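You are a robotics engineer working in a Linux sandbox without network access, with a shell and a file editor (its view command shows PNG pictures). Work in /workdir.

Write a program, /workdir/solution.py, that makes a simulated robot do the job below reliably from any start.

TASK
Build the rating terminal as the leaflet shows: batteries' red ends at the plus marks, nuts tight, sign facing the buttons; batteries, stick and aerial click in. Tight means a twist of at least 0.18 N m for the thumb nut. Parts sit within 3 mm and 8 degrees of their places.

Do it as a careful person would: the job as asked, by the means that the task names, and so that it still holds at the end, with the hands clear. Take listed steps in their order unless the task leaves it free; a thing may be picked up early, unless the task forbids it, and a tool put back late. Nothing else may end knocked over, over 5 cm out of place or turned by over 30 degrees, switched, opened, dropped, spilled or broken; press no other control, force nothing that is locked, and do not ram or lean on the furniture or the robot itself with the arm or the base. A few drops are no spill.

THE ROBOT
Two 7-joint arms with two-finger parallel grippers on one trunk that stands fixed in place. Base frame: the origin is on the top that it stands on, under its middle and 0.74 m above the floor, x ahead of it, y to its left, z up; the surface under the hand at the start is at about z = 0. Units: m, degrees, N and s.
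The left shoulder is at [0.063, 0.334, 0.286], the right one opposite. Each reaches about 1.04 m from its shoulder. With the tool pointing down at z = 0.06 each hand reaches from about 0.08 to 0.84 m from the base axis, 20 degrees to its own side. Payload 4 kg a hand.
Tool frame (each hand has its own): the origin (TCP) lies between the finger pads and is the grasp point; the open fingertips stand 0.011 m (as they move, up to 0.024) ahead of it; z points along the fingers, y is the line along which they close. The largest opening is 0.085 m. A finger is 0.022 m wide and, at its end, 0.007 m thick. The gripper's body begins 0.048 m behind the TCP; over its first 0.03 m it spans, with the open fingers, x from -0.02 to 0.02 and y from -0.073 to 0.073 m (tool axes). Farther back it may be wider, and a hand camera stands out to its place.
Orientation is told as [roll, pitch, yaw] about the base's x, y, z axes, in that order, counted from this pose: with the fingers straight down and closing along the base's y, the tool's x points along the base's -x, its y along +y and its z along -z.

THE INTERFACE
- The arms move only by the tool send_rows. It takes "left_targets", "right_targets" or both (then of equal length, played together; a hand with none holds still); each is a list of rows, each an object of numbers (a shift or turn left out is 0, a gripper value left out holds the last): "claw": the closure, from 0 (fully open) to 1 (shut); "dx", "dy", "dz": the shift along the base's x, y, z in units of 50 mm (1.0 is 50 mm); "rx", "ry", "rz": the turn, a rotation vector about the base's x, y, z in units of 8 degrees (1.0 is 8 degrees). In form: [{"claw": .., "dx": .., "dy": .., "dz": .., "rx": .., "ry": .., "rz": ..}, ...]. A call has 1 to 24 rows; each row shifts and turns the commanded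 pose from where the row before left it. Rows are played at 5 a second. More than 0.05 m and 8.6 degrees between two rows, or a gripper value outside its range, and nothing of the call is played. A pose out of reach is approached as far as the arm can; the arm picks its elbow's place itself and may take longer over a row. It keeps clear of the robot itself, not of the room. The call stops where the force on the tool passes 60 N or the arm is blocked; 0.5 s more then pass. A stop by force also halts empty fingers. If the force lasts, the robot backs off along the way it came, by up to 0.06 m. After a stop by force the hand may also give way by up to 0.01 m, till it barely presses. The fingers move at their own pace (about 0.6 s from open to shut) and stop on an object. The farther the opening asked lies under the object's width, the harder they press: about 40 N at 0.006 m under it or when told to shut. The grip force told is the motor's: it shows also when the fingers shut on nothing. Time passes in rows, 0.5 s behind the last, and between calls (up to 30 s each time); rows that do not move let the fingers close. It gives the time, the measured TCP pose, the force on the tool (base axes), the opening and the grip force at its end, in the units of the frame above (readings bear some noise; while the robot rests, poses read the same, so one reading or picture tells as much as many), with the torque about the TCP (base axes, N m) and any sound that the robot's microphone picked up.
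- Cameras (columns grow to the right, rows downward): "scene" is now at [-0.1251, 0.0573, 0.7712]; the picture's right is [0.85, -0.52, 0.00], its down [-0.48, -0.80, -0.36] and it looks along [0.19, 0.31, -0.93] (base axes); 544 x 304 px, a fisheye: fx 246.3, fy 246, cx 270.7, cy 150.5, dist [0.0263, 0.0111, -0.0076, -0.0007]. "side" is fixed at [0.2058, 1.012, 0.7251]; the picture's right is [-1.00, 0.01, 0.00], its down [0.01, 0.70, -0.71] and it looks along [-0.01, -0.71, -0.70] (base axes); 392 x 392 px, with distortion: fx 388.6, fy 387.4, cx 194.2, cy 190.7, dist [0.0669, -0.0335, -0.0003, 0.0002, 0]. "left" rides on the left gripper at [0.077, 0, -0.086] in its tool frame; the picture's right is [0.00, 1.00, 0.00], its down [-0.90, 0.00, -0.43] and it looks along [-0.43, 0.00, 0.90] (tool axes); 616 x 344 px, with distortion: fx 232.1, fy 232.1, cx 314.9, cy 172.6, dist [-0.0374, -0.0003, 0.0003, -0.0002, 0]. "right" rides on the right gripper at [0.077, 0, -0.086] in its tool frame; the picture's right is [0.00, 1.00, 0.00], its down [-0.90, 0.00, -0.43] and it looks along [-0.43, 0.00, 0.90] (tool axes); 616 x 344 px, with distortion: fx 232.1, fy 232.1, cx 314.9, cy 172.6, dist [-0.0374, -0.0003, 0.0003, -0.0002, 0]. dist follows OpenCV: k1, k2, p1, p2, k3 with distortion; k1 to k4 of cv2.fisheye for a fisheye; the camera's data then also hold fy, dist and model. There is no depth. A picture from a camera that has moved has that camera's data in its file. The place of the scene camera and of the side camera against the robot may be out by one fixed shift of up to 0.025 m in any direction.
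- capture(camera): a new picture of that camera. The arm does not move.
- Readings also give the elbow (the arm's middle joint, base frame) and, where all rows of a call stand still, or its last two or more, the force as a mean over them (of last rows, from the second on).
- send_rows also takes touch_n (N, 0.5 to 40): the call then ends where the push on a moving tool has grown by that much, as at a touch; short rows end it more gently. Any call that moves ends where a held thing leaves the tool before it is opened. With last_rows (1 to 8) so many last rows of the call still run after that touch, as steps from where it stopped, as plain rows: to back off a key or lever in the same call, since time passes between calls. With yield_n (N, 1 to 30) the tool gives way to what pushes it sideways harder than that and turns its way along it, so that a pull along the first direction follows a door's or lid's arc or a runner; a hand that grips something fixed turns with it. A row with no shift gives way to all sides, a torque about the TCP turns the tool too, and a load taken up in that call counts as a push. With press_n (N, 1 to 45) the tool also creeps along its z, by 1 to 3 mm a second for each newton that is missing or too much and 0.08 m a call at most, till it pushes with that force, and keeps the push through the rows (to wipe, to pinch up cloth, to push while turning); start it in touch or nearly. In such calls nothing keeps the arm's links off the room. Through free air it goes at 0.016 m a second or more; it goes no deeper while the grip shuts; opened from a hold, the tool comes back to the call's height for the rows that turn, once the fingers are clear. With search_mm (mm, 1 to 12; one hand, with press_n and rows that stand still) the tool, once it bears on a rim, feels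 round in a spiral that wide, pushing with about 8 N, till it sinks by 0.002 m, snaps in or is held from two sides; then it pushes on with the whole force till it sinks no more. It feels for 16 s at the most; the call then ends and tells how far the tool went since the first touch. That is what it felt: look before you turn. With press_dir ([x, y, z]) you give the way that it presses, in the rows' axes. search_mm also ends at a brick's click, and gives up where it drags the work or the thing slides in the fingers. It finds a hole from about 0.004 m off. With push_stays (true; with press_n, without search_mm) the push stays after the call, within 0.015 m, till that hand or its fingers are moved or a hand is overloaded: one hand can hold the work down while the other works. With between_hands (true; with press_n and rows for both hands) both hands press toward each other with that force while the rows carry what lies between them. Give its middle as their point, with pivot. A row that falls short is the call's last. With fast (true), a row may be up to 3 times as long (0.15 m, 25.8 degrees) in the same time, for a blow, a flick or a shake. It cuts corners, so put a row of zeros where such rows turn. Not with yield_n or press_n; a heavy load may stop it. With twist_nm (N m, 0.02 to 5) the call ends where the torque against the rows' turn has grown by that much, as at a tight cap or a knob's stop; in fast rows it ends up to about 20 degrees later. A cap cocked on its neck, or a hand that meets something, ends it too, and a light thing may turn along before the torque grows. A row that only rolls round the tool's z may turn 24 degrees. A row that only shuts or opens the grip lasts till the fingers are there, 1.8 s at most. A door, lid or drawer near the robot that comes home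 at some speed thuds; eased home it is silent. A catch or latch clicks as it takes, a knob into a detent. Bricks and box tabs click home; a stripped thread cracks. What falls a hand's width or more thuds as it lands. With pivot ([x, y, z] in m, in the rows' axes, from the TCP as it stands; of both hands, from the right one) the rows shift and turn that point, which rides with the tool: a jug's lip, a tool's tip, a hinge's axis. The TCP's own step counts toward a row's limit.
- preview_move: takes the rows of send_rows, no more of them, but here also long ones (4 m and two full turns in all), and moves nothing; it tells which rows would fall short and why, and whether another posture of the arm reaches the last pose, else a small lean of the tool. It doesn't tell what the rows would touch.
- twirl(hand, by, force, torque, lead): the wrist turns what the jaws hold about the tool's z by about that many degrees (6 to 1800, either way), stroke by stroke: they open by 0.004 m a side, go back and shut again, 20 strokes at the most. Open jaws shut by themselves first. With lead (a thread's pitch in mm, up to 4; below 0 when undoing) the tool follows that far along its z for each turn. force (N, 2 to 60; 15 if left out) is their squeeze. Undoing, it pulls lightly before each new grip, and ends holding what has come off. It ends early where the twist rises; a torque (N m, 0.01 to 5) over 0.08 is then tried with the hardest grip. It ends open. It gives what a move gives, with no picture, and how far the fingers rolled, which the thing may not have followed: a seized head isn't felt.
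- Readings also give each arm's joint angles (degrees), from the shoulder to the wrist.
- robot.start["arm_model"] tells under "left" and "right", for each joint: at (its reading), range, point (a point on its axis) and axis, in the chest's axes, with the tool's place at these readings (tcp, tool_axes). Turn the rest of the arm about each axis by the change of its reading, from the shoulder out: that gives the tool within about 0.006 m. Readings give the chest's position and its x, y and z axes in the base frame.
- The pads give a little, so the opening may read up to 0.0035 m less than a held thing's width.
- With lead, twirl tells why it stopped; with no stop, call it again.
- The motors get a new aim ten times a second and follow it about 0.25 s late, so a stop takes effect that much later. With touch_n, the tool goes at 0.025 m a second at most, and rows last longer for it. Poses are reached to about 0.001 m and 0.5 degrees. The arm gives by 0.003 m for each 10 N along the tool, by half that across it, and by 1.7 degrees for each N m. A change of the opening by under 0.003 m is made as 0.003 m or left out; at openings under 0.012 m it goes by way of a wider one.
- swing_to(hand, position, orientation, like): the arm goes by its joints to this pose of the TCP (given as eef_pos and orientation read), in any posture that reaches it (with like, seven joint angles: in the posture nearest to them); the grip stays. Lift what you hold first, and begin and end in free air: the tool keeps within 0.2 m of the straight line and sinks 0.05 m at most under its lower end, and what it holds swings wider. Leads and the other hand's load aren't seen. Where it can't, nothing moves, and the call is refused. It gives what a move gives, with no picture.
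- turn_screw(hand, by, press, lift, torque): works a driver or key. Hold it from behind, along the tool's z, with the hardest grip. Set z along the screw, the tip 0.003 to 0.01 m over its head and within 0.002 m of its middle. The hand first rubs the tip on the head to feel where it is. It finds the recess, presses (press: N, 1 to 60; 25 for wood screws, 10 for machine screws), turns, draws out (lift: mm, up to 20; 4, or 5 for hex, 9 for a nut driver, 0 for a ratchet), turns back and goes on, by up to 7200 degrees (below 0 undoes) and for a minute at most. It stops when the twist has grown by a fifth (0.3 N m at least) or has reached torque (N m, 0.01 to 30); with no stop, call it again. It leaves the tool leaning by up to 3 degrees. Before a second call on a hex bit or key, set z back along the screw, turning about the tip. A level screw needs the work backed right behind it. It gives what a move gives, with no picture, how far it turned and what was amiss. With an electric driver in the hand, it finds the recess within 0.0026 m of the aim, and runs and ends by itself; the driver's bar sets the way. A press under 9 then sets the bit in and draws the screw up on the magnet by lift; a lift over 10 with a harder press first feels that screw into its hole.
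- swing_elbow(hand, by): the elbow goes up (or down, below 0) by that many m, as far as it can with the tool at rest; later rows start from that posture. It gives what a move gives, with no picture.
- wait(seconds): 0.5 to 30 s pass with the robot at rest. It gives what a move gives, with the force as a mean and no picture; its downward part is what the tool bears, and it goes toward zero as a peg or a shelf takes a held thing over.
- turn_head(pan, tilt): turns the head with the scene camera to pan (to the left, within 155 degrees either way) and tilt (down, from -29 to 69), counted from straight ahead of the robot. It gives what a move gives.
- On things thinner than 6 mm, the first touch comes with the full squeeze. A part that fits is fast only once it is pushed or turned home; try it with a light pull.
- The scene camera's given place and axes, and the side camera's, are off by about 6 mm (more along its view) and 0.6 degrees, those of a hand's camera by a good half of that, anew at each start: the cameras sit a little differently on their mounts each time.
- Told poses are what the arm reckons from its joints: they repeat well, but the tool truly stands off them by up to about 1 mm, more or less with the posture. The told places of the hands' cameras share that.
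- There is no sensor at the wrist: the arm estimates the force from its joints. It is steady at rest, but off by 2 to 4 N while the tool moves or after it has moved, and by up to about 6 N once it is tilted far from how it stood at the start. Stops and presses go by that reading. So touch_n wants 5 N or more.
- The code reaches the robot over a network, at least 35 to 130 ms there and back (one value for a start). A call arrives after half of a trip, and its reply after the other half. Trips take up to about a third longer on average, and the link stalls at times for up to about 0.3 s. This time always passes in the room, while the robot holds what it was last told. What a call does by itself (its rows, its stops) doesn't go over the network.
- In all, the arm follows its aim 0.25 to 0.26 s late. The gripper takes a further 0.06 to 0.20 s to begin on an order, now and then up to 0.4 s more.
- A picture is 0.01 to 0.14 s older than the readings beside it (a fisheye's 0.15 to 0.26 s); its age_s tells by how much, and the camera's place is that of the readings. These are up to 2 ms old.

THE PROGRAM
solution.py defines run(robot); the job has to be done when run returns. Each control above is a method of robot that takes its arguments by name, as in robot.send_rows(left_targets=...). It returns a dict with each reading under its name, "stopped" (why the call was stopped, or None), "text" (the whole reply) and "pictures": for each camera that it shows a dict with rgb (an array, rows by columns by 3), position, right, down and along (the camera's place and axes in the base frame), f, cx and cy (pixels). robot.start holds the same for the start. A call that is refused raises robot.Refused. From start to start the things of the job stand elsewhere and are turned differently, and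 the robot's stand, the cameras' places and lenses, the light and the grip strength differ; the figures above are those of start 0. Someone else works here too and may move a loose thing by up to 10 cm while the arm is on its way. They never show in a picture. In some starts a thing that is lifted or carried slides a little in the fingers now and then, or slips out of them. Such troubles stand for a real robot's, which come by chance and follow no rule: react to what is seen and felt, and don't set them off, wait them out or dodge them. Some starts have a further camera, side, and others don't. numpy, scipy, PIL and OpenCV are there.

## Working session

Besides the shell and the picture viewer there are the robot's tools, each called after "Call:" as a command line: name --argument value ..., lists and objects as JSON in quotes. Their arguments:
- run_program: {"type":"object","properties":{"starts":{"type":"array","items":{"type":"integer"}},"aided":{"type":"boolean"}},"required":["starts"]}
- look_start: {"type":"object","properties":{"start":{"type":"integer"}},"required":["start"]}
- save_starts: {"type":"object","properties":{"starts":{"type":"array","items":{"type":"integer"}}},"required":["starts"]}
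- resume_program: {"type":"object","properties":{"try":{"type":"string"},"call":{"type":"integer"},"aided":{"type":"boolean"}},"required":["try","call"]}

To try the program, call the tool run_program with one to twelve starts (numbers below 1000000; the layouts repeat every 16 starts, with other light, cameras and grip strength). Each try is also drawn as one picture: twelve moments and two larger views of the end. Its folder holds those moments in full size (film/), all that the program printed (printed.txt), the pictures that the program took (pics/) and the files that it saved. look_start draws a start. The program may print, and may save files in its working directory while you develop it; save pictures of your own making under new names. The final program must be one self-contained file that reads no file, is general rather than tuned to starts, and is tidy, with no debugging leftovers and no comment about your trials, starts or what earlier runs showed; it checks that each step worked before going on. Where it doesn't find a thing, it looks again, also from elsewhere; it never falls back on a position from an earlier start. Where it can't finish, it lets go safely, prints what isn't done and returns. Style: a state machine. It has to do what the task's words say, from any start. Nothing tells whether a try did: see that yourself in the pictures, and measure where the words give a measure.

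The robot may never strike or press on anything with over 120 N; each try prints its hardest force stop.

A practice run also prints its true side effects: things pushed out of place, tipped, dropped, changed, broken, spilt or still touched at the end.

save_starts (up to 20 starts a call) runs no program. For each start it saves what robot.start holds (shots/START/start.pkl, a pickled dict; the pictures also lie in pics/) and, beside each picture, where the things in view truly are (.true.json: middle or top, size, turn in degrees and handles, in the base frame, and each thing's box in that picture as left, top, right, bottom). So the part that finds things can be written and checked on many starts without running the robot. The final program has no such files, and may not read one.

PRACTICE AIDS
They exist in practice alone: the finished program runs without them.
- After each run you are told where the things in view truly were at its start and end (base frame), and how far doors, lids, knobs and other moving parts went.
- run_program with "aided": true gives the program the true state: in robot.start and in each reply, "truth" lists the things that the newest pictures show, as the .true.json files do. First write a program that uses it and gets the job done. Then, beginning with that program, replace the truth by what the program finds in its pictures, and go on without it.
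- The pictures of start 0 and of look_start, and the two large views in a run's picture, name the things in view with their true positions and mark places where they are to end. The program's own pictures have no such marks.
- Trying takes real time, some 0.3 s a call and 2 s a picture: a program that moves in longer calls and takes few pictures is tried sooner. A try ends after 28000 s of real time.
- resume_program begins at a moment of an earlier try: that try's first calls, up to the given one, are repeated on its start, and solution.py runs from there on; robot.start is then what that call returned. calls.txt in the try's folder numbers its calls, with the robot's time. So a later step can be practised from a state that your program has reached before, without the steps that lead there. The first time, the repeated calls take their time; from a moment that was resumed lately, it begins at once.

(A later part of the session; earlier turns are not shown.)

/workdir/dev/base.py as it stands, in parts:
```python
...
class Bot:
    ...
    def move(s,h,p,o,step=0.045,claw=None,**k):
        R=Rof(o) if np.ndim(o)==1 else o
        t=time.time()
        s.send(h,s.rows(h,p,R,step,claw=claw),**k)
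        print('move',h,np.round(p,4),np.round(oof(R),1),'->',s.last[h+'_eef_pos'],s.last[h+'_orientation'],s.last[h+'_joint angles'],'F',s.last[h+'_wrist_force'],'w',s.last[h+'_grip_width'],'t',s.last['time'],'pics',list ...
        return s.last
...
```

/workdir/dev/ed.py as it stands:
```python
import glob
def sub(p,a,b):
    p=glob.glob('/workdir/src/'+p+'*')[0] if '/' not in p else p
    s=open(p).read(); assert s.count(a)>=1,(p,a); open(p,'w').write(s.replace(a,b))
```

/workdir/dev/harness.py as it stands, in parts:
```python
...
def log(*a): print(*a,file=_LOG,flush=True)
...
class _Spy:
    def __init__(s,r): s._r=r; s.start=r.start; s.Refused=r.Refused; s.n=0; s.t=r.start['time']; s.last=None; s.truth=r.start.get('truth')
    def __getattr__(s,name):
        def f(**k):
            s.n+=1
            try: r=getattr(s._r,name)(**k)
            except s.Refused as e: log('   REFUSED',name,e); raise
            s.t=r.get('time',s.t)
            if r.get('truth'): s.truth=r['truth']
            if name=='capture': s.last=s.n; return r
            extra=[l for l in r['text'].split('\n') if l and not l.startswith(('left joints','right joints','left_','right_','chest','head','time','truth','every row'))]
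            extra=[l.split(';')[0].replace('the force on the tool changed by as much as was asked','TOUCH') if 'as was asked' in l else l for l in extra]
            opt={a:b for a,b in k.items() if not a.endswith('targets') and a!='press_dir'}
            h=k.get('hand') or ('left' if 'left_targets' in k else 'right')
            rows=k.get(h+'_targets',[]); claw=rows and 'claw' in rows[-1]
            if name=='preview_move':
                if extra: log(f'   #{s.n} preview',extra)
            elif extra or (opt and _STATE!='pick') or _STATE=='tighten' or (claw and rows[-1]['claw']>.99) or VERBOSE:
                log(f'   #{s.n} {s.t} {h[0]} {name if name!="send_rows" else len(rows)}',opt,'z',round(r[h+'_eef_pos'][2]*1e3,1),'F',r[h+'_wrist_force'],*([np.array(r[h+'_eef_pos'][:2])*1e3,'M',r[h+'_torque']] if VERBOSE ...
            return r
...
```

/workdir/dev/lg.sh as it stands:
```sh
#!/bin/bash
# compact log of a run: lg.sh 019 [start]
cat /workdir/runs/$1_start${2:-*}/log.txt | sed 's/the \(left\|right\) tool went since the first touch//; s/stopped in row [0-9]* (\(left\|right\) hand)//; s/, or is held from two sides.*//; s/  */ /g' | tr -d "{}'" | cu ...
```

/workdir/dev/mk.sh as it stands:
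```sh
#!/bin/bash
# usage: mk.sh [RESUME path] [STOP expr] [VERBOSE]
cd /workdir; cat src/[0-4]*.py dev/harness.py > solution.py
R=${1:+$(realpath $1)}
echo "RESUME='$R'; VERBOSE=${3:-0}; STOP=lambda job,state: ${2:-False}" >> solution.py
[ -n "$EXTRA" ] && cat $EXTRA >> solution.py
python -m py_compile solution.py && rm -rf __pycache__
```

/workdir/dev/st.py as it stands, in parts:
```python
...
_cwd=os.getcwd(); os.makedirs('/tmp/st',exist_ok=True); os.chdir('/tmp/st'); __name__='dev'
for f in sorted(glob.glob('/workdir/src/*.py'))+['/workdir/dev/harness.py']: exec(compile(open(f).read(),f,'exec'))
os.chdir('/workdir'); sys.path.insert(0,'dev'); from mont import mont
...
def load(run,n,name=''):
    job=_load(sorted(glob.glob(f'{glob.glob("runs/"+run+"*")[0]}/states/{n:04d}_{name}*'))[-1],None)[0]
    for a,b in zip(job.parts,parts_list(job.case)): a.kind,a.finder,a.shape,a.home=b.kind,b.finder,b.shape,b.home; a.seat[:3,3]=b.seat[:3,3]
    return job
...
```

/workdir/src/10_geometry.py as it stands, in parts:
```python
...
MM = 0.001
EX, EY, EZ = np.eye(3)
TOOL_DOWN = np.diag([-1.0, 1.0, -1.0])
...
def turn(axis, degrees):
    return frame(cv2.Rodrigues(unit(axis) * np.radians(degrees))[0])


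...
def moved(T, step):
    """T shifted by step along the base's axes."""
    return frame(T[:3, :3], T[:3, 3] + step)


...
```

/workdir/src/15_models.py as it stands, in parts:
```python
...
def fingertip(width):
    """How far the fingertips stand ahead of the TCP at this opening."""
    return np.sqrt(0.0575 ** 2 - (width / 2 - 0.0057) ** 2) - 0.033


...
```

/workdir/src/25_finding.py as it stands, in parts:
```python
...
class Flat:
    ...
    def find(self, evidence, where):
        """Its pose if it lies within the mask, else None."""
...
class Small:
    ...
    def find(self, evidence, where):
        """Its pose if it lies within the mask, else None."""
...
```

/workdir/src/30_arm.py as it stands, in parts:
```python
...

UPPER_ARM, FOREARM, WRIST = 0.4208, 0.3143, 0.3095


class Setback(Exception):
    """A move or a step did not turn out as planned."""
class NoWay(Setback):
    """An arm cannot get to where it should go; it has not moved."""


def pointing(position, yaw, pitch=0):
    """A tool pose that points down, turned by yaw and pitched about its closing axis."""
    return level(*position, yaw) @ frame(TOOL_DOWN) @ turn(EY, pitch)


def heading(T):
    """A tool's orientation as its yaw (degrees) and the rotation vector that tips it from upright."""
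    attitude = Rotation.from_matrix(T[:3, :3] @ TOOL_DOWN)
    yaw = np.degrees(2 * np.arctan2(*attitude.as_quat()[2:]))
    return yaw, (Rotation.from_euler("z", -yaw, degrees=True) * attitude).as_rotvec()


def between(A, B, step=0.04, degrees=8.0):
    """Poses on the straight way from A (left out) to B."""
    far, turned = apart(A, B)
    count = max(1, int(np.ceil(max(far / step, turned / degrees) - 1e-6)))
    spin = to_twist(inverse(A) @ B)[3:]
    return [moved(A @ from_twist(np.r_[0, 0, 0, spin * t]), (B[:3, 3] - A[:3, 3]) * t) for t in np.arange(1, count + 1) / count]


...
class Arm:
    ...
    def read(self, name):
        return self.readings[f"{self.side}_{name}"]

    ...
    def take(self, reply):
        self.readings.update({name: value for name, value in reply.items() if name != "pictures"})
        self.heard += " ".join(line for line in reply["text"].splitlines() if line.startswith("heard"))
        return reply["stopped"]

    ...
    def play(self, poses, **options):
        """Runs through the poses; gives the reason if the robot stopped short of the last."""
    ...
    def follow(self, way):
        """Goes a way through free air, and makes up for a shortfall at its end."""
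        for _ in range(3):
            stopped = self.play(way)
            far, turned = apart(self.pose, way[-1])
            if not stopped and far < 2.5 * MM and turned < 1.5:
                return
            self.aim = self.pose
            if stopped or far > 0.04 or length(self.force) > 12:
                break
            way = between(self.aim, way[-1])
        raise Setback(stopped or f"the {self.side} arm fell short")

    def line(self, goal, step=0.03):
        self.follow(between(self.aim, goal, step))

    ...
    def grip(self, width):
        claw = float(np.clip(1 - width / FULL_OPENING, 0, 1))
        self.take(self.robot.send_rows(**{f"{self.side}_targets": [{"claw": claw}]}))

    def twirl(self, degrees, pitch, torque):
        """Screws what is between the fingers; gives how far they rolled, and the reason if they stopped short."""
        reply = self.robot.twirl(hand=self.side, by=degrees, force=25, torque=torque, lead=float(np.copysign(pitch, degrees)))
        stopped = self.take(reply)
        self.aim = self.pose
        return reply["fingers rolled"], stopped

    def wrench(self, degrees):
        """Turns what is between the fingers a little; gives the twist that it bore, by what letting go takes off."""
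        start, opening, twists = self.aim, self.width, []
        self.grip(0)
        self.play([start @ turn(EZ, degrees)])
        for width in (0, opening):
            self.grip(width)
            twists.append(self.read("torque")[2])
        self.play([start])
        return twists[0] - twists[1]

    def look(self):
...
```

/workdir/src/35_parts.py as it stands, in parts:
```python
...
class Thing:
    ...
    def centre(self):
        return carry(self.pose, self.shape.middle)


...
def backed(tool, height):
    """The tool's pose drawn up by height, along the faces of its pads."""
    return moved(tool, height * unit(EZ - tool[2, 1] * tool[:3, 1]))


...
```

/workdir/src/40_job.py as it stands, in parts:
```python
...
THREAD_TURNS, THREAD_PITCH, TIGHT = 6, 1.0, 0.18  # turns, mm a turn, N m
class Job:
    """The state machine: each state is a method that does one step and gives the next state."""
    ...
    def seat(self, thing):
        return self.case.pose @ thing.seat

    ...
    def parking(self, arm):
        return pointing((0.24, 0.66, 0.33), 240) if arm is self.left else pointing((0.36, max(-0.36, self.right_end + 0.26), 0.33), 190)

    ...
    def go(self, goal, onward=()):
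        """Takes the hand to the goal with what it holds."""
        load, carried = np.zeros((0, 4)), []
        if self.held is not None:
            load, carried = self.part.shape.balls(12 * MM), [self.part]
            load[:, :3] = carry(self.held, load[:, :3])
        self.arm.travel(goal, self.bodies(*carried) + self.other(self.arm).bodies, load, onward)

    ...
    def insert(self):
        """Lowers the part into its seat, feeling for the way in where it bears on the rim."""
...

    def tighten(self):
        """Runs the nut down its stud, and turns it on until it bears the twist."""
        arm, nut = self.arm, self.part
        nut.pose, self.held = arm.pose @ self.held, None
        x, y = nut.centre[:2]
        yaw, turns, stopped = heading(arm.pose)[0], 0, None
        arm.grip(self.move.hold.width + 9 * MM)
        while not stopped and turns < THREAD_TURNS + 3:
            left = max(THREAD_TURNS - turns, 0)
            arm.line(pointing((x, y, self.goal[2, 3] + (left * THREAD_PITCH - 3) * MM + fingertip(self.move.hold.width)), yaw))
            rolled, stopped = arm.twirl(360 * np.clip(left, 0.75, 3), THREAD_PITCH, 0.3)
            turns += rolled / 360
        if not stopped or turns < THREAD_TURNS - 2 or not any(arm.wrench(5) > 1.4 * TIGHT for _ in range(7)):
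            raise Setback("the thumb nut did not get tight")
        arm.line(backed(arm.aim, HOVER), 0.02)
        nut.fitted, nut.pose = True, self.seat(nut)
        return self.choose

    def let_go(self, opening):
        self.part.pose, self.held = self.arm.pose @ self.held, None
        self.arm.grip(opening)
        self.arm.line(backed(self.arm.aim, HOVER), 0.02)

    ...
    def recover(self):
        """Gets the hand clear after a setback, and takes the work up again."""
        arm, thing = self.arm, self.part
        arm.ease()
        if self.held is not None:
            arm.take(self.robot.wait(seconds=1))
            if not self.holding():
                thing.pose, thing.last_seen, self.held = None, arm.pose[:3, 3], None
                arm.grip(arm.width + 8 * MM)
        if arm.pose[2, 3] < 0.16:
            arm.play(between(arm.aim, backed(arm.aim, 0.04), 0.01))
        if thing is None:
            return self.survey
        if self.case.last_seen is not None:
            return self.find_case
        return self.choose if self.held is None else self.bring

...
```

```bash
cd /workdir; dev/lg.sh 023 | head -150
```

```text
[434 t=512.6] tighten short 1.4
 #435 513.7 l 1  z 62.3 F [-1.5, -1.1, 1.3] [300. 391.1] M [0.07, -0.32, 0.04] w 0.0348 0.0
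 #436 514.5 l 1  z 65.2 F [-1.7, -1.6, -0.2] [300. 391.1] M [0.14, -0.39, 0.0] w 0.0348 0.1
 #437 515.4 l 1  z 69.0 F [-2.3, -0.3, -2.1] [301.5 391.4] M [0.03, -0.45, -0.06] w 0.0348 0.0
 #438 579.3 l twirl hand: left, by: np.float64(1080.0), force: 25, torque: 0.3, lead: 1.0 z 65.8 F [-0.8, -1.1, 1.0] [300.8 390.1] M [0.09, -0.05, 0.1] w 0.036 0.1 fingers rolled: 900.0 strokes: 6
 #439 584.6 l 23  z 66.3 F [-1.3, -0.3, -0.7] [300.7 390. ] M [-0.01, -0.25, 0.08] w 0.036 0.0
 #440 648.9 l twirl hand: left, by: np.float64(1080.0), force: 25, torque: 0.3, lead: 1.0 z 64.1 F [-2.5, -0.6, 1.4] [300.1 390.5] M [0.0, -0.55, 0.08] w 0.036 0.0 fingers rolled: 900.0 strokes: 6
 #441 654.1 l 23  z 64.3 F [-1.1, -1.0, -1.3] [300.6 391. ] M [0.1, -0.13, 0.07] w 0.036 0.0
 #442 677.2 l twirl hand: left, by: np.float64(360.0), force: 25, torque: 0.3, lead: 1.0 z 63.3 F [-0.3, -0.6, 2.4] [300.4 389.9] M [-0.14, -0.02, 0.16] w 0.036 0.0 fingers rolled: 360.0 strokes: 3
 #443 679.9 l 23  z 63.7 F [-0.4, -3.0, 0.1] [299.1 388.9] M [0.28, -0.1, 0.23] w 0.036 0.1 left hand out of reach, approached as far as the arm can: row 7 (row 7: joint 6, 7 at its end (1 is at the s
 #444 680.7 l 17  z 63.7 F [0.3, -2.0, 0.0] [298.7 387.8] M [0.21, -0.01, 0.23] w 0.036 0.0 left hand out of reach, approached as far as the arm can: row 1 (row 1: joint 6, 7 at its end (1 is at the s
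 #445 681.6 l 17  z 63.9 F [-0.4, -2.2, 0.6] [298.2 386.9] M [0.17, -0.07, 0.16] w 0.036 0.2 left hand out of reach, approached as far as the arm can: row 1 (row 1: joint 6, 7 at its end (1 is at the 
 !! SETBACK the left arm fell short
[445 t=681.6] recover 
[446 t=683.0] approach thumb nut 
 #448 preview [left hand would fall short: row 1, 2, 3, 4, 5, 6, 7, 8, 9, 10, 11, 12 (row 1: joint 6, 7 at its end (1 is at the shoulder); short by 0.007 m and 6.0 degrees; another posture of the arm 
 #449 preview [left hand would fall short: row 1, 2, 3, 4, 5, 6, 7, 8, 9, 10, 11, 12 (row 1: joint 6, 7 at its end (1 is at the shoulder); short by 0.018 m and 6.0 degrees; another posture of the arm 
 #450 preview [left hand would fall short: row 1, 2, 3, 4, 5, 6, 7, 8, 9, 10, 11, 12 (row 1: joint 6, 7 at its end (1 is at the shoulder); short by 0.036 m and 7.0 degrees; another posture of the arm 
 #451 preview [left hand would fall short: row 2, 3, 4, 5, 6, 7, 8, 9, 10, 11, 12, 13 (row 2: joint 6, 7 at its end (1 is at the shoulder); short by 0.007 m and 6.0 degrees; another posture of the arm
 #452 preview [left hand would fall short: row 1, 2, 3, 4, 5, 6, 7, 8, 9, 10, 11, 12 (row 1: joint 6, 7 at its end (1 is at the shoulder); short by 0.004 m and 5.0 degrees; another posture of the arm 
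 #453 preview [left hand would fall short: row 1, 2, 3, 4, 5, 6, 7, 8, 9, 11, 12 (row 1: joint 6, 7 at its end (1 is at the shoulder); short by 0.017 m and 6.0 degrees; another posture of the arm reac
 #454 preview [left hand would fall short: row 2, 3, 4, 5, 6, 7, 8, 9, 10, 11, 12, 13 (row 2: joint 6, 7 at its end (1 is at the shoulder); short by 0.003 m and 4.0 degrees; another posture of the arm
 #455 preview [left hand would fall short: row 2, 3, 4, 5, 6, 7, 8, 9, 10, 12, 13 (row 2: joint 6, 7 at its end (1 is at the shoulder); short by 0.017 m and 6.0 degrees; another posture of the arm rea
 #456 preview [left hand would fall short: row 1, 2, 3, 4, 5, 6, 7, 8, 9, 10, 11, 12 (row 1: joint 6, 7 at its end (1 is at the shoulder); short by 0.006 m and 6.0 degrees; another posture of the arm 
 #457 preview [left hand would fall short: row 1, 2, 3, 4, 5, 6, 7, 8, 9, 10, 11, 12 (row 1: joint 6, 7 at its end (1 is at the shoulder); short by 0.015 m and 6.0 degrees; another posture of the arm 
 #458 preview [left hand would fall short: row 1, 2, 3, 4, 5, 6, 7, 8, 9, 10, 11, 12 (row 1: joint 6, 7 at its end (1 is at the shoulder); short by 0.033 m and 7.0 degrees; another posture of the arm 
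 #459 preview [left hand would fall short: row 3, 4, 5, 6, 7, 8, 9, 10, 11, 12, 13, 14, 15, 16, 17 (row 3: joint 6, 7 at its end (1 is at the shoulder); short by 0.02 m and 0.0 degrees; another postur
 #460 preview [left hand would fall short: row 1, 2, 3, 4, 5, 6, 7, 8, 9, 10, 11, 12 (row 1: joint 6, 7 at its end (1 is at the shoulder); short by 0.003 m and 5.0 degrees; another posture of the arm 
 #461 preview [left hand would fall short: row 1, 2, 3, 4, 5, 6, 7, 8, 9, 11, 12 (row 1: joint 6, 7 at its end (1 is at the shoulder); short by 0.014 m and 6.0 degrees; another posture of the arm reac
 #462 preview [left hand would fall short: row 1, 2, 3, 4, 5, 6, 7, 8, 10, 11, 12 (row 1: joint 6, 7 at its end (1 is at the shoulder); short by 0.033 m and 6.0 degrees; another posture of the arm rea
 #463 preview [left hand would fall short: row 8, 9, 10, 11, 12, 13, 14, 15, 16 (row 8: joint 6, 7 at its end (1 is at the shoulder); short by 0.0 m and 7.0 degrees; another posture of the arm reaches
 #464 preview [left hand would fall short: row 1, 2, 3, 4, 5, 6, 7, 8, 9, 10, 11, 12 (row 1: joint 6, 7 at its end (1 is at the shoulder); short by 0.002 m and 6.0 degrees; another posture of the arm 
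 #465 preview [left hand would fall short: row 1, 2, 3, 4, 5, 6, 7, 8, 9, 10, 11, 12 (row 1: joint 6, 7 at its end (1 is at the shoulder); short by 0.016 m and 6.0 degrees; another posture of the arm 
 #466 preview [left hand would fall short: row 2, 3, 4, 5, 6, 7, 8, 9, 10, 11, 12, 13 (row 2: joint 6, 7 at its end (1 is at the shoulder); short by 0.001 m and 6.0 degrees; another posture of the arm
 #467 preview [left hand would fall short: row 2, 3, 4, 5, 6, 7, 8, 9, 10, 11, 12, 13 (row 2: joint 6, 7 at its end (1 is at the shoulder); short by 0.016 m and 6.0 degrees; another posture of the arm
 !! SETBACK the left arm has no way there
[467 t=684.2] recover 
[468 t=689.2] approach thumb nut 
 #470 preview [left hand would fall short: row 1, 2, 3, 4 (row 1: joint 6, 7 at its end (1 is at the shoulder); short by 0.017 m and 6.0 degrees; another posture of the arm reaches the last pose)]
 #471 preview [left hand would fall short: row 1, 2, 3, 4 (row 1: joint 6, 7 at its end (1 is at the shoulder); short by 0.035 m and 3.0 degrees; another posture of the arm reaches the last pose)]
 #472 preview [left hand would fall short: row 2, 3, 4, 5 (row 2: joint 6, 7 at its end (1 is at the shoulder); short by 0.017 m and 6.0 degrees; another posture of the arm reaches the last pose)]
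 #473 preview [left hand would fall short: row 2, 3, 4, 5 (row 2: joint 6, 7 at its end (1 is at the shoulder); short by 0.037 m and 4.0 degrees; another posture of the arm reaches the last pose)]
 #474 preview [left hand would fall short: row 1, 2, 3, 4 (row 1: joint 6, 7 at its end (1 is at the shoulder); short by 0.01 m and 5.0 degrees; another posture of the arm reaches the last pose)]
 #475 preview [left hand would fall short: row 1, 2, 3, 4 (row 1: joint 6, 7 at its end (1 is at the shoulder); short by 0.036 m and 4.0 degrees; another posture of the arm reaches the last pose)]
 #476 preview [left hand would fall short: row 2, 3, 4, 5 (row 2: joint 6, 7 at its end (1 is at the shoulder); short by 0.011 m and 5.0 degrees; another posture of the arm reaches the last pose)]
 #477 preview [left hand would fall short: row 2, 3, 4 (row 2: joint 6, 7 at its end (1 is at the shoulder); short by 0.037 m and 4.0 degrees; another posture of the arm reaches the last pose)]
 #478 preview [left hand would fall short: row 1, 2, 3, 4 (row 1: joint 6, 7 at its end (1 is at the shoulder); short by 0.014 m and 5.0 degrees; another posture of the arm reaches the last pose)]
 #479 preview [left hand would fall short: row 1, 2, 3, 4, 6, 7 (row 1: joint 6, 7 at its end (1 is at the shoulder); short by 0.018 m and 3.0 degrees; another posture of the arm reaches the last pose
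 #480 preview [left hand would fall short: row 1, 2, 3, 4, 5, 6, 8, 9, 10, 11, 12, 13 (row 1: joint 6, 7 at its end (1 is at the shoulder); short by 0.031 m and 2.0 degrees; another posture of the arm
 #481 preview [left hand would fall short: row 2, 3, 4, 5 (row 2: joint 6, 7 at its end (1 is at the shoulder); short by 0.015 m and 5.0 degrees; another posture of the arm reaches the last pose)]
 #482 preview [left hand would fall short: row 1, 2, 3, 4 (row 1: joint 6, 7 at its end (1 is at the shoulder); short by 0.007 m and 4.0 degrees; another posture of the arm reaches the last pose)]
 #483 preview [left hand would fall short: row 1, 2, 3, 5, 6 (row 1: joint 6, 7 at its end (1 is at the shoulder); short by 0.022 m and 4.0 degrees; another posture of the arm reaches the last pose)]
 #484 preview [left hand would fall short: row 1, 2, 3, 4, 8, 9, 10, 11, 12 (row 1: joint 6, 7 at its end (1 is at the shoulder); short by 0.035 m and 2.0 degrees; another posture of the arm reaches t
 #485 preview [left hand would fall short: row 2, 3, 4, 5 (row 2: joint 6, 7 at its end (1 is at the shoulder); short by 0.006 m and 4.0 degrees; another posture of the arm reaches the last pose)]
 #486 preview [left hand would fall short: row 1, 2, 3, 4 (row 1: joint 6, 7 at its end (1 is at the shoulder); short by 0.005 m and 5.0 degrees; another posture of the arm reaches the last pose)]
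 #487 preview [left hand would fall short: row 1, 2, 3, 5 (row 1: joint 6, 7 at its end (1 is at the shoulder); short by 0.038 m and 5.0 degrees; another posture of the arm reaches the last pose)]
 #488 preview [left hand would fall short: row 2, 3, 4, 5 (row 2: joint 6, 7 at its end (1 is at the shoulder); short by 0.002 m and 6.0 degrees; another posture of the arm reaches the last pose)]
 #489 preview [left hand would fall short: row 2, 3, 4, 6 (row 2: joint 6, 7 at its end (1 is at the shoulder); short by 0.038 m and 5.0 degrees; another posture of the arm reaches the last pose)]
 !! SETBACK the left arm has no way there
[489 t=690.1] recover 
[490 t=695.8] approach thumb nut 
 #492 preview [left hand would fall short: row 1, 2, 3, 4, 5, 6, 7, 8, 9, 10, 11, 12, 13, 14 (row 1: joint 6, 7 at its end (1 is at the shoulder); short by 0.007 m and 7.0 degrees; another posture of 
 #493 preview [left hand would fall short: row 1, 2, 3, 4, 5, 6, 7, 8, 9, 10, 11, 12, 13, 14 (row 1: joint 6, 7 at its end (1 is at the shoulder); short by 0.019 m and 7.0 degrees; another posture of 
 #494 preview [left hand would fall short: row 1, 2, 3, 4, 5, 6, 7, 8, 9, 10, 11, 12, 13, 14 (row 1: joint 6, 7 at its end (1 is at the shoulder); short by 0.036 m and 7.0 degrees; another posture of 
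 #495 preview [left hand would fall short: row 1, 2, 3, 4, 5, 6, 7, 8, 9, 10, 11, 12, 13, 14, 15, 16, 17, 18 (row 1: joint 6, 7 at its end (1 is at the shoulder); short by 0.009 m and 0.0 degrees; ano
 #496 preview [left hand would fall short: row 1, 2, 3, 4, 5, 6, 7, 8, 9, 10, 11, 12, 13, 14 (row 1: joint 6, 7 at its end (1 is at the shoulder); short by 0.005 m and 7.0 degrees; another posture of 
 #497 preview [left hand would fall short: row 1, 2, 3, 4, 5, 6, 7, 8, 9, 10, 11, 12, 13, 14 (row 1: joint 6, 7 at its end (1 is at the shoulder); short by 0.016 m and 7.0 degrees; another posture of 
 #498 preview [left hand would fall short: row 1, 2, 3, 4, 5, 6, 7, 8, 9, 11, 12, 13, 14 (row 1: joint 6, 7 at its end (1 is at the shoulder); short by 0.033 m and 7.0 degrees; another posture of the 
 #499 preview [left hand would fall short: row 1, 2, 3, 4, 5, 6, 7, 8, 9, 10, 11, 12, 13, 14, 15 (row 1: joint 6, 7 at its end (1 is at the shoulder); short by 0.009 m and 0.0 degrees; another posture
 #500 preview [left hand would fall short: row 1, 2, 3, 4, 5, 6, 7, 8, 9, 10, 11, 12, 13, 14 (row 1: joint 6, 7 at its end (1 is at the shoulder); short by 0.005 m and 7.0 degrees; another posture of 
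 #501 preview [left hand would fall short: row 1, 2, 3, 4, 5, 6, 7, 8, 9, 10, 11, 12, 13, 14 (row 1: joint 6, 7 at its end (1 is at the shoulder); short by 0.016 m and 7.0 degrees; another posture of 
 #502 preview [left hand would fall short: row 1, 2, 3, 4, 5, 6, 7, 8, 9, 10, 11, 12, 13, 14 (row 1: joint 6, 7 at its end (1 is at the shoulder); short by 0.033 m and 7.0 degrees; another posture of 
 #503 preview [left hand would fall short: row 1, 2, 3, 4, 5, 6, 7, 8, 9, 10, 11, 12, 13, 14, 15 (row 1: joint 6, 7 at its end (1 is at the shoulder); short by 0.009 m and 0.0 degrees; another posture
 #504 preview [left hand would fall short: row 1, 2, 3, 4, 5, 6, 7, 8, 9, 10, 11, 12, 13, 14 (row 1: joint 6, 7 at its end (1 is at the shoulder); short by 0.003 m and 7.0 degrees; another posture of 
 #505 preview [left hand would fall short: row 1, 2, 3, 4, 5, 6, 7, 8, 9, 10, 11, 12, 13, 14 (row 1: joint 6, 7 at its end (1 is at the shoulder); short by 0.014 m and 7.0 degrees; another posture of 
 #506 preview [left hand would fall short: row 1, 2, 3, 4, 5, 6, 7, 8, 9, 11, 12, 13, 14 (row 1: joint 6, 7 at its end (1 is at the shoulder); short by 0.032 m and 7.0 degrees; another posture of the 
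 #507 preview [left hand would fall short: row 1, 2, 3, 4, 5, 6, 7, 8, 9, 10, 11, 12, 13, 14, 15 (row 1: joint 6, 7 at its end (1 is at the shoulder); short by 0.009 m and 0.0 degrees; another posture
 #508 preview [left hand would fall short: row 1, 2, 3, 4, 5, 6, 7, 8, 9, 10, 11, 12, 13, 14 (row 1: joint 6, 7 at its end (1 is at the shoulder); short by 0.005 m and 7.0 degrees; another posture of 
 #509 preview [left hand would fall short: row 1, 2, 3, 4, 5, 6, 7, 8, 9, 10, 11, 12, 13, 14 (row 1: joint 6, 7 at its end (1 is at the shoulder); short by 0.017 m and 7.0 degrees; another posture of 
 #510 preview [left hand would fall short: row 1, 2, 3, 4, 5, 6, 7, 8, 9, 10, 11, 12, 13, 14 (row 1: joint 6, 7 at its end (1 is at the shoulder); short by 0.003 m and 7.0 degrees; another posture of 
 #511 preview [left hand would fall short: row 1, 2, 3, 4, 5, 6, 7, 8, 9, 10, 11, 12, 13, 14 (row 1: joint 6, 7 at its end (1 is at the shoulder); short by 0.017 m and 7.0 degrees; another posture of 
 !! SETBACK the left arm has no way there
[511 t=696.7] recover 
[511 t=696.7] approach thumb nut 
 #513 preview [left hand would fall short: row 1, 2, 3, 4, 5, 6, 7, 8, 9, 10, 11, 12, 13, 14, 15, 16, 17, 18 (row 1: joint 6, 7 at its end (1 is at the shoulder); short by 0.006 m and 7.0 degrees; ano
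 #514 preview [left hand would fall short: row 1, 2, 3, 4, 5, 6, 7, 8, 9, 10, 11, 12, 13, 14, 15, 16, 17, 18 (row 1: joint 6, 7 at its end (1 is at the shoulder); short by 0.017 m and 7.0 degrees; ano
 #515 preview [left hand would fall short: row 1, 2, 3, 4, 5, 6, 7, 8, 9, 10, 11, 12, 13, 14, 15, 16, 17, 18, 19 (row 1: joint 6, 7 at its end (1 is at the shoulder); short by 0.009 m and 0.0 degrees;
 #516 preview [left hand would fall short: row 1, 2, 3, 4, 5, 6, 7, 8, 9, 10, 11, 12, 13, 14, 15, 16, 17, 18, 19 (row 1: joint 6, 7 at its end (1 is at the shoulder); short by 0.009 m and 0.0 degrees;
 #517 preview [left hand would fall short: row 1, 2, 3, 4, 5, 6, 7, 8, 9, 10, 11, 12, 13, 14, 15, 16, 17, 18 (row 1: joint 6, 7 at its end (1 is at the shoulder); short by 0.005 m and 7.0 degrees; ano
 #518 preview [left hand would fall short: row 1, 2, 3, 4, 5, 6, 7, 8, 9, 10, 11, 12, 13, 14, 15, 16, 17, 18 (row 1: joint 6, 7 at its end (1 is at the shoulder); short by 0.014 m and 7.0 degrees; ano
 #519 preview [left hand would fall short: row 1, 2, 3, 4, 5, 6, 7, 8, 9, 10, 11, 12, 13, 14, 15, 16, 17, 18 (row 1: joint 6, 7 at its end (1 is at the shoulder); short by 0.028 m and 7.0 degrees; ano
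 #520 preview [left hand would fall short: row 1, 2, 3, 4, 5, 6, 7, 8, 9, 10, 11, 12, 13, 14, 15, 16, 17, 18, 19, 20, 21 (row 1: joint 6, 7 at its end (1 is at the shoulder); short by 0.009 m and 0.0 
 #521 preview [left hand would fall short: row 1, 2, 3, 4, 5, 6, 7, 8, 9, 10, 11, 12, 13, 14, 15, 16, 17, 18 (row 1: joint 6, 7 at its end (1 is at the shoulder); short by 0.002 m and 7.0 degrees; ano
 #522 preview [left hand would fall short: row 1, 2, 3, 4, 5, 6, 7, 8, 9, 10, 11, 12, 13, 14, 15, 16, 17, 18 (row 1: joint 6, 7 at its end (1 is at the shoulder); short by 0.01 m and 7.0 degrees; anot
 #523 preview [left hand would fall short: row 1, 2, 3, 4, 5, 6, 7, 8, 9, 10, 11, 12, 13, 14, 15, 16, 17, 18 (row 1: joint 6, 7 at its end (1 is at the shoulder); short by 0.024 m and 7.0 degrees; ano
 #524 preview [left hand would fall short: row 1, 2, 3, 4, 5, 6, 7, 8, 9, 10, 11, 12, 13, 14, 15, 16, 17, 18, 19 (row 1: joint 6, 7 at its end (1 is at the shoulder); short by 0.009 m and 0.0 degrees;
 #525 preview [left hand would fall short: row 1, 2, 3, 4, 5, 6, 7, 8, 9, 10, 11, 12, 13, 14, 15, 16, 17, 18 (row 1: joint 6, 7 at its end (1 is at the shoulder); short by 0.003 m and 7.0 degrees; ano
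 #526 preview [left hand would fall short: row 1, 2, 3, 4, 5, 6, 7, 8, 9, 10, 11, 12, 13, 14, 15, 16, 17, 18 (row 1: joint 6, 7 at its end (1 is at the shoulder); short by 0.01 m and 7.0 degrees; anot
 #527 preview [left hand would fall short: row 1, 2, 3, 4, 5, 6, 7, 8, 9, 10, 11, 12, 13, 14, 15, 16, 17, 18 (row 1: joint 6, 7 at its end (1 is at the shoulder); short by 0.024 m and 7.0 degrees; ano
 #528 preview [left hand would fall short: row 1, 2, 3, 4, 5, 6, 7, 8, 9, 10, 11, 12, 13, 14, 15, 16, 17, 18, 19 (row 1: joint 6, 7 at its end (1 is at the shoulder); short by 0.009 m and 0.0 degrees;
 #529 preview [left hand would fall short: row 1, 2, 3, 4, 5, 6, 7, 8, 9, 10, 11, 12, 13, 14, 15, 16, 17, 18 (row 1: joint 6, 7 at its end (1 is at the shoulder); short by 0.004 m and 7.0 degrees; ano
 #530 preview [left hand would fall short: row 1, 2, 3, 4, 5, 6, 7, 8, 9, 10, 11, 12, 13, 14, 15, 16, 17, 18 (row 1: joint 6, 7 at its end (1 is at the shoulder); short by 0.013 m and 7.0 degrees; ano
 #531 preview [left hand would fall short: row 1, 2, 3, 4, 5, 6, 7, 8, 9, 10, 11, 12, 13, 14, 15 (row 1: joint 6, 7 at its end (1 is at the shoulder); short by 0.001 m and 7.0 degrees; another posture
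 #532 preview [left hand would fall short: row 1, 2, 3, 4, 5, 6, 7, 8, 9, 10, 11, 12, 13, 14, 15, 16, 17, 18, 19 (row 1: joint 6, 7 at its end (1 is at the shoulder); short by 0.011 m and 1.0 degrees;
 !! SETBACK the left arm has no way there
[532 t=701.0] recover 
[532 t=701.0] approach thumb nut 
 #534 preview [left hand would fall short: row 1, 2, 3, 4, 5, 6, 7, 8, 9, 10 (row 1: joint 6, 7 at its end (1 is at the shoulder); short by 0.009 m and 7.0 degrees; another posture of the arm reaches 
 #535 preview [left hand would fall short: row 1, 2, 3, 4, 5, 6, 7, 8, 9, 10 (row 1: joint 6, 7 at its end (1 is at the shoulder); short by 0.022 m and 7.0 degrees; another posture of the arm reaches 
 #536 preview [left hand would fall short: row 1, 2, 3, 4, 5, 6, 7, 8, 9, 10, 11, 12 (row 1: joint 6, 7 at its end (1 is at the shoulder); short by 0.042 m and 7.0 degrees; another posture of the arm 
 #537 preview [left hand would fall short: row 1, 2, 3, 4, 5, 6, 7, 8, 9, 10, 11 (row 1: joint 6, 7 at its end (1 is at the shoulder); short by 0.009 m and 0.0 degrees; another posture of the arm reac
 #538 preview [left hand would fall short: row 1, 2, 3, 4, 5, 6, 7, 8, 9, 10 (row 1: joint 6, 7 at its end (1 is at the shoulder); short by 0.007 m and 7.0 degrees; another posture of the arm reaches 
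 #539 preview [left hand would fall short: row 1, 2, 3, 4, 5, 6, 7, 8, 10 (row 1: joint 6, 7 at its end (1 is at the shoulder); short by 0.026 m and 7.0 degrees; another posture of the arm reaches the
 #540 preview [left hand would fall short: row 1, 2, 3, 4, 5, 6, 7, 8, 9, 10, 11 (row 1: joint 6, 7 at its end (1 is at the shoulder); short by 0.009 m and 0.0 degrees; another posture of the arm reac
 #541 preview [left hand would fall short: row 1, 2, 3, 4, 5, 6, 7, 8, 9, 11, 12 (row 1: joint 6, 7 at its end (1 is at the shoulder); short by 0.009 m and 0.0 degrees; another posture of the arm reac
 #542 preview [left hand would fall short: row 1, 2, 3, 4, 5, 6, 7, 8, 9, 10 (row 1: joint 6, 7 at its end (1 is at the shoulder); short by 0.007 m and 7.0 degrees; another posture of the arm reaches 
 #543 preview [left hand would fall short: row 1, 2, 3, 4, 5, 6, 7, 8, 9, 10 (row 1: joint 6, 7 at its end (1 is at the shoulder); short by 0.019 m and 7.0 degrees; another posture of the arm reaches 
 #544 preview [left hand would fall short: row 1, 2, 3, 4, 5, 6, 7, 9, 10, 11, 12 (row 1: joint 6, 7 at its end (1 is at the shoulder); short by 0.039 m and 7.0 degrees; another posture of the arm rea
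 #545 preview [left hand would fall short: row 1, 2, 3, 4, 5, 6, 7, 8, 9, 10, 11 (row 1: joint 6, 7 at its end (1 is at the shoulder); short by 0.009 m and 0.0 degrees; another posture of the arm reac
 #546 preview [left hand would fall short: row 1, 2, 3, 4, 5, 6, 7, 8, 9, 10 (row 1: joint 6, 7 at its end (1 is at the shoulder); short by 0.005 m and 7.0 degrees; another posture of the arm reaches 
 #547 preview [left hand would fall short: row 1, 2, 3, 4, 5, 6, 7, 9, 10 (row 1: joint 6, 7 at its end (1 is at the shoulder); short by 0.022 m and 7.0 degrees; another posture of the arm reaches the
 #548 preview [left hand would fall short: row 1, 2, 3, 4, 5, 6, 7, 9, 10, 11, 12 (row 1: joint 6, 7 at its end (1 is at the shoulder); short by 0.023 m and 4.0 degrees; another posture of the arm rea
 #549 preview [left hand would fall short: row 1, 2, 3, 4, 5, 6, 7, 8, 9, 10, 11 (row 1: joint 6, 7 at its end (1 is at the shoulder); short by 0.009 m and 0.0 degrees; another posture of the arm reac
 #550 preview [left hand would fall short: row 1, 2, 3, 4, 5, 6, 7, 8, 9, 10 (row 1: joint 6, 7 at its end (1 is at the shoulder); short by 0.007 m and 7.0 degrees; another posture of the arm reaches 
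 #551 preview [left hand would fall short: row 1, 2, 3, 4, 5, 6, 7, 8, 9, 10 (row 1: joint 6, 7 at its end (1 is at the shoulder); short by 0.024 m and 7.0 degrees; another posture of the arm reaches 
 #552 preview [left hand would fall short: row 1, 2, 3, 4, 5, 6, 7, 8, 9, 10 (row 1: joint 6, 7 at its end (1 is at the shoulder); short by 0.004 m and 7.0 degrees; another posture of the arm reaches 
 #553 preview [left hand would fall short: row 1, 2, 3, 4, 5, 6, 7, 8, 9, 10 (row 1: joint 6, 7 at its end (1 is at the shoulder); short by 0.023 m and 7.0 degrees; another posture of the arm reaches 
 !! SETBACK the left arm has no way there
[553 t=705.4] recover 
[553 t=705.4] approach thumb nut 
 #555 preview [left hand would fall short: row 1, 2, 3, 4 (row 1: joint 6, 7 at its end (1 is at the shoulder); short by 0.021 m and 7.0 degrees; another posture of the arm reaches the last pose)]
 #556 preview [left hand would fall short: row 1, 2, 3, 4 (row 1: joint 6, 7 at its end (1 is at the shoulder); short by 0.042 m and 4.0 degrees; another posture of the arm reaches the last pose)]
 #557 preview [left hand would fall short: row 1, 2, 3, 4, 5 (row 1: joint 6, 7 at its end (1 is at the shoulder); short by 0.009 m and 0.0 degrees; another posture of the arm reaches the last pose)]
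 #558 preview [left hand would fall short: row 1, 2, 3, 4, 5 (row 1: joint 6, 7 at its end (1 is at the shoulder); short by 0.009 m and 0.0 degrees; another posture of the arm reaches the last pose)]
 #559 preview [left hand would fall short: row 1, 2, 3, 4 (row 1: joint 6, 7 at its end (1 is at the shoulder); short by 0.015 m and 7.0 degrees; another posture of the arm reaches the last pose)]
 #560 preview [left hand would fall short: row 1, 2, 3, 4 (row 1: joint 6, 7 at its end (1 is at the shoulder); short by 0.042 m and 5.0 degrees; another posture of the arm reaches the last pose)]
 #561 preview [left hand would fall short: row 1, 2, 3, 4, 5 (row 1: joint 6, 7 at its end (1 is at the shoulder); short by 0.009 m and 0.0 degrees; another posture of the arm reaches the last pose)]
 #562 preview [left hand would fall short: row 1, 2, 3, 4 (row 1: joint 6, 7 at its end (1 is at the shoulder); short by 0.009 m and 0.0 degrees; another posture of the arm reaches the last pose)]
 #563 preview [left hand would fall short: row 1, 2, 3, 4 (row 1: joint 6, 7 at its end (1 is at the shoulder); short by 0.021 m and 7.0 degrees; another posture of the arm reaches the last pose)]
 #564 preview [left hand would fall short: row 1, 2, 3, 4, 6, 7 (row 1: joint 6, 7 at its end (1 is at the shoulder); short by 0.022 m and 4.0 degrees; another posture of the arm reaches the last pose
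 #565 preview [left hand would fall short: row 1, 2, 3, 4, 5, 6, 8, 9, 10, 11, 12, 13 (row 1: joint 6, 7 at its end (1 is at the shoulder); short by 0.037 m and 3.0 degrees; another posture of the arm
 #566 preview [left hand would fall short: row 1, 2, 3, 4, 5 (row 1: joint 6, 7 at its end (1 is at the shoulder); short by 0.009 m and 0.0 degrees; another posture of the arm reaches the last pose)]
 #567 preview [left hand would fall short: row 1, 2, 3, 4 (row 1: joint 6, 7 at its end (1 is at the shoulder); short by 0.014 m and 7.0 degrees; another posture of the arm reaches the last pose)]
 #568 preview [left hand would fall short: row 1, 2, 3, 5, 6 (row 1: joint 6, 7 at its end (1 is at the shoulder); short by 0.027 m and 5.0 degrees; another posture of the arm reaches the last pose)]
 #569 preview [left hand would fall short: row 1, 2, 3, 4, 8, 9, 10, 11, 12 (row 1: joint 6, 7 at its end (1 is at the shoulder); short by 0.042 m and 3.0 degrees; another posture of the arm reaches t
 #570 preview [left hand would fall short: row 1, 2, 3, 4, 5 (row 1: joint 6, 7 at its end (1 is at the shoulder); short by 0.009 m and 0.0 degrees; another posture of the arm reaches the last pose)]
 #571 preview [left hand would fall short: row 1, 2, 3, 4 (row 1: joint 6, 7 at its end (1 is at the shoulder); short by 0.017 m and 7.0 degrees; another posture of the arm reaches the last pose)]
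 #572 preview [left hand would fall short: row 1, 2, 3, 4, 6 (row 1: joint 6, 7 at its end (1 is at the shoulder); short by 0.038 m and 5.0 degrees; another posture of the arm reaches the last pose)]
 #573 preview [left hand would fall short: row 1, 2, 3, 4 (row 1: joint 6, 7 at its end (1 is at the shoulder); short by 0.008 m and 7.0 degrees; another posture of the arm reaches the last pose)]
 #574 preview [left hand would fall short: row 1, 2, 3, 5 (row 1: joint 6, 7 at its end (1 is at the shoulder); short by 0.043 m and 6.0 degrees; another posture of the arm reaches the last pose)]
```

```bash
cd /workdir && cat > /tmp/e.py <<'E'
import sys; sys.path.insert(0,'dev')
from ed import sub
sub('/workdir/dev/harness.py',"if extra: log(f'   #{s.n} preview',extra)","s.bad=getattr(s,'bad',0)+bool(extra)\n                if extra and s.bad%10==1: log(f'   #{s.n} preview({s.bad})',str(extra)[str(extra).find('('):][:90],s.j.get(h))")
sub('/workdir/dev/harness.py',"            if r.get('truth')","            s.j={a:r.get(a+'_joint angles',s.j.get(a)) for a in('left','right')}\n            if r.get('truth')")
sub('/workdir/dev/harness.py',"s.last=None;","s.last=None; s.j={};")
E
python /tmp/e.py
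cat > /tmp/x1.py <<'E'
def _t(self):
    arm=self.arm; arm.aim=arm.pose
    log(arm.read('joint angles'), self.robot.start.keys(), [j['range'] for j in self.robot.start.get('arm_model',{}).get('left',{}).get('joints',[])])
    arm.play(between(arm.aim,moved(arm.aim,0.15*EZ),0.03))
    r=self.robot.swing_to(hand='left',position=[0.3,0.45,0.33],orientation=[0,0,180],like=[0,10,0,100,0,70,0])
    log(r['text'])
    r=self.robot.swing_to(hand='left',position=[0.24,0.66,0.33],orientation=[0,0,240],like=[0,10,0,100,0,70,0])
    r=self.robot.swing_to(hand='right',position=[0.36,-0.3,0.33],orientation=[0,0,190],like=[0,10,0,100,0,70,0])
    return None
_t.__name__='tighten'
Job.tighten=_t
E
EXTRA=/tmp/x1.py dev/mk.sh runs/019_start0/states/0434_tighten.pkl False 1; python - <<'E'
import pickle
s=pickle.load(open('/workdir/shots/0/start.pkl','rb'))
m=s['arm_model']['left']; print(m if isinstance(m,dict) else m)
E
```

```text
{'at': [33.63, 12.21, 54.92, 90.25, -10.1, 82.64, -158.02], 'range': [[-175.0, 175.0], [-126.0, 126.0], [-175.0, 175.0], [2.0, 145.0], [-175.0, 175.0], [-117.0, 117.0], [-175.0, 175.0]], 'point': [[0.06, 0.33, -0.1283], [0.063, 0.3345, 0.0], [0.1035, 0.3152, 0.2057], [0.1428, 0.2846, 0.4102], [0.3368, 0.3561, 0.3829], [0.4343, 0.3952, 0.3695], [0.4348, 0.395, 0.2021]], 'axis': [[0.0, 0.0, -1.0], [0.5538, 0.8327, 0.0], [0.176, -0.1171, 0.9774], [-0.3478, 0.9215, 0.173], [0.9201, 0.3709, -0.1258], [-0.374, 0.9274, -0.001], [0.0025, -0.0001, -1.0]], 'slides': [False, False, False, False, False, False, False], 'tcp': [0.4352, 0.395, 0.06], 'tool_axes': [[-1.0, 0.0003, -0.0025], [0.0003, 1.0, -0.0001], [0.0025, -0.0001, -1.0]]}
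```

Call:
resume_program --try "023_start0" --call 446 --aided true

```text
start 0: the program ran to its end; ended at 700 s after 4 calls; force stops 0; side effects: none; picture: runs/024_start0/film.png
truly, at the start (base frame, m): terminal case middle [0.303, 0.271, 0.022], turned -71.0 degrees; switch board middle [0.373, 0.579, 0.02], turned -92.0 degrees; face plate middle [0.183, 0.601, 0.024], turned -153.0 degrees; one-star button middle [0.114, -0.076, 0.015], turned -27.0 degrees; two-star button middle [0.145, 0.188, 0.015], turned 175.0 degrees; three-star button middle [0.215, -0.125, 0.02], turned -90.0 degrees; four-star button middle [0.087, 0.032, 0.015], turned 72.0 degrees; five-star button middle [0.215, -0.025, 0.02], turned -90.0 degrees; counter sign middle [0.38, -0.025, 0.05], turned -90.0 degrees; battery middle [0.138, 0.246, 0.007], turned -24.0 degrees; battery middle [0.397, 0.06, 0.019], turned 98.0 degrees; battery middle [0.194, -0.188, 0.007], turned -90.0 degrees; thumb nut middle [0.281, 0.02, 0.019], turned -9.0 degrees; thumb nut middle [0.296, -0.053, 0.019], turned -127.0 degrees; memory stick middle [0.37, 0.065, 0.025], turned -90.0 degrees; aerial middle [0.37, -0.115, 0.052], turned -90.0 degrees
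truly, at the end (base frame, m): terminal case middle [0.303, 0.272, 0.022], turned -71.0 degrees; switch board middle [0.271, 0.261, 0.018], turned -71.0 degrees; face plate middle [0.303, 0.273, 0.04], turned -71.0 degrees; one-star button middle [0.243, 0.34, 0.032], turned 74.0 degrees; two-star button middle [0.12, 0.157, 0.015], turned 172.0 degrees; three-star button middle [0.271, 0.261, 0.032], turned -41.0 degrees; four-star button middle [0.285, 0.221, 0.032], turned 153.0 degrees; five-star button middle [0.298, 0.181, 0.032], turned -69.0 degrees; counter sign middle [0.38, -0.025, 0.05], turned -90.0 degrees; thumb nut middle [0.281, 0.02, 0.019], turned -9.0 degrees; thumb nut middle [0.3, 0.39, 0.041], turned -109.0 degrees; memory stick middle [0.37, 0.065, 0.025], turned -90.0 degrees; aerial middle [0.37, -0.115, 0.052], turned -90.0 degrees; plate rest middle [0.288, 0.581, 0.007], turned -92.0 degrees; four-star tile middle [0.237, 0.972, 0.041], turned -90.0 degrees; parts holder middle [0.295, -0.025, 0.015], turned -90.0 degrees
fitted 10 time 699.5
```

```bash
cd /workdir && W=420 dev/lg.sh 024 | grep -v '^right_\|^chest\|^head' | head -30; sed -n '434,452p' runs/023_start0/calls.txt
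```

```text
[434 t=683.0] tighten short 42.8
[-50.6, 91.8, -126.2, 138.4, 62.9, 115.5, 175.0] dict_keys([stopped, text, time, left_eef_pos, left_orientation, left_wrist_force, left_torque, left_grip_width, left_grasp_force, left_joint angles, left_elbow, right_eef_pos, right_orientation, right_wrist_force, right_torque, right_grip_width, right_grasp_force, right_joint angles, right_elbow, "left joints allow a turn about the tools z of", chest position, chest ax
 #435 684.6 l 5  z 194.1 F [-0.9, -1.0, 0.7] [296.6 385.5] M [-0.07, -0.01, 0.12] w 0.036 0.0 left hand out of reach, approached as far as the arm can: row 4 (row 4: joint 6, 7 at its end (1 is at the shoulder); short by 0.03 m and 0.0 degrees) [-50.2, 80.6, -136.0, 129.3, 50.4, 117.4, 175.5]
 #436 693.0 l swing_to hand: left, position: [0.3, 0.45, 0.33], orientation: [0, 0, 180], like: [0, 10, 0, 100, 0, 70, 0] z 330.1 F [0.4, -1.7, -0.4] [300. 449.7] M [0.07, 0.05, -0.1] w 0.036 0.1 [-4.4, -6.3, 20.0, 107.9, 2.0, 78.1, 24.0]
time: 693.0
left_eef_pos: [0.3, 0.4497, 0.3301]
left_orientation: [0.2, 0.1, 179.9]
left_wrist_force: [0.4, -1.7, -0.4]
left_torque: [0.07, 0.05, -0.1]
left_grip_width: 0.036
left_grasp_force: 0.1
left_joint angles: [-4.4, -6.3, 20.0, 107.9, 2.0, 78.1, 24.0]
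left_elbow: [0.015, 0.3319, 0.7039]
 #437 695.2 l swing_to hand: left, position: [0.24, 0.66, 0.33], orientation: [0, 0, 240], like: [0, 10, 0, 100, 0, 70, 0] z 330.1 F [-0.9, -0.7, 1.7] [240.4 659.8] M [0.1, -0.3, 0.01] w 0.036 0.1 [-32.5, 9.8, 35.2, 93.0, -5.9, 79.1, 8.4]
 #438 699.5 r swing_to hand: right, position: [0.36, -0.3, 0.33], orientation: [0, 0, 190], like: [0, 10, 0, 100, 0, 70, 0] z 329.8 F [1.7, 0.7, -0.5] [ 359.9 -299.4] M [-0.16, 0.16, -0.05] w 0.0403 0.0 [28.1, -1.8, 22.0, 104.0, 0.7, 77.3, 3.6]
434 512.6 s send_rows
435 513.7 s send_rows
436 514.5 s send_rows
437 515.4 s send_rows
438 579.3 s twirl
439 584.6 s send_rows
440 648.9 s twirl
441 654.1 s send_rows
442 677.2 s twirl
443 679.9 s send_rows
444 680.7 s send_rows
445 681.6 s send_rows
446 683.0 s send_rows
447 684.2 s send_rows
448 684.3 s preview_move
449 684.5 s preview_move
450 684.7 s preview_move
451 684.9 s preview_move
452 685.0 s preview_move
```

```bash
cd /workdir && cat > /tmp/e.py <<'E'
import sys; sys.path.insert(0,'dev')
from ed import sub
sub('30','''        start, opening, twists = self.aim, self.width, []
        self.grip(0)
        self.play([start @ turn(EZ, degrees)])
        for width in (0, opening):
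            self.grip(width)
            twists.append(self.read("torque")[2])
        self.play([start])
        return twists[0] - twists[1]
''','''        opening, twists = self.width, []
        if self.read("joint angles")[-1] > 130:
            self.line(self.aim @ turn(EZ, -40))
        self.grip(0)
        self.play([self.aim @ turn(EZ, degrees)])
        for width in (0, opening):
            self.grip(width)
            twists.append(self.read("torque")[2])
        return twists[0] - twists[1]

    def untangle(self, goal):
        """Rises and goes to the goal by the joints, which brings them back from their ends."""
        self.play(between(self.aim, moved(self.aim, max(0, 0.28 - self.aim[2, 3]) * EZ), 0.03))
        orientation = Rotation.from_matrix(goal[:3, :3] @ TOOL_DOWN).as_euler("xyz", degrees=True)
        self.take(self.robot.swing_to(hand=self.side, position=goal[:3, 3].tolist(), orientation=orientation.tolist(), like=EASY_JOINTS))
        self.aim = self.pose
''')
sub('30','''0.3143, 0.3095
''','''0.3143, 0.3095
EASY_JOINTS = [0, 10, 0, 100, 0, 70, 0]
''')
sub('30','by=degrees, force','by=float(degrees), force')
s=open('src/40_job.py').read()
a=s.index('    def tighten(self):'); b=s.index('    def let_go(')
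s=s[:a]+'''    def tighten(self):
        """Runs the nut down its stud, and turns it on until it bears the twist."""
        arm, nut, width = self.arm, self.part, self.move.hold.width
        nut.pose, self.held = arm.pose @ self.held, None
        arm.grip(width + 9 * MM)
        height = self.goal[2, 3] + (THREAD_TURNS * THREAD_PITCH - 3) * MM + fingertip(width)
        arm.line(pointing((*nut.centre[:2], height), heading(arm.pose)[0]))
        turns = 0
        for _ in range(6):
            rolled, stopped = arm.twirl(360 * np.clip(THREAD_TURNS + 0.3 - turns, 0.6, 2.5), THREAD_PITCH, 1.2 * TIGHT)
            turns += rolled / 360
            if stopped:
                break
        if not stopped or turns < THREAD_TURNS - 2 or not any(arm.wrench(5) > 1.5 * TIGHT for _ in range(8)):
            raise Setback("the thumb nut did not get tight")
        nut.fitted, nut.pose = True, self.seat(nut)
        arm.untangle(self.parking(arm))
        return self.choose

'''+s[b:]
open('src/40_job.py','w').write(s)
sub('40','''            arm.play(between(arm.aim, backed(arm.aim, 0.04), 0.01))
''','''            arm.play(between(arm.aim, backed(arm.aim, 0.04), 0.01))
        if isinstance(self.failed, NoWay):
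            with contextlib.suppress(self.robot.Refused):
                arm.untangle(self.parking(arm))
''')
sub('30','''    """An arm cannot get to where it should go; it has not moved."""''','''    """An arm cannot get to where it should go."""''')
sub('30','''        raise Setback(stopped or f"the {self.side} arm fell short")''','''        raise Setback(stopped) if stopped else NoWay(f"the {self.side} arm fell short")''')
E
python /tmp/e.py; dev/mk.sh runs/019_start0/states/0434_tighten.pkl
```

```text
(no output)
```

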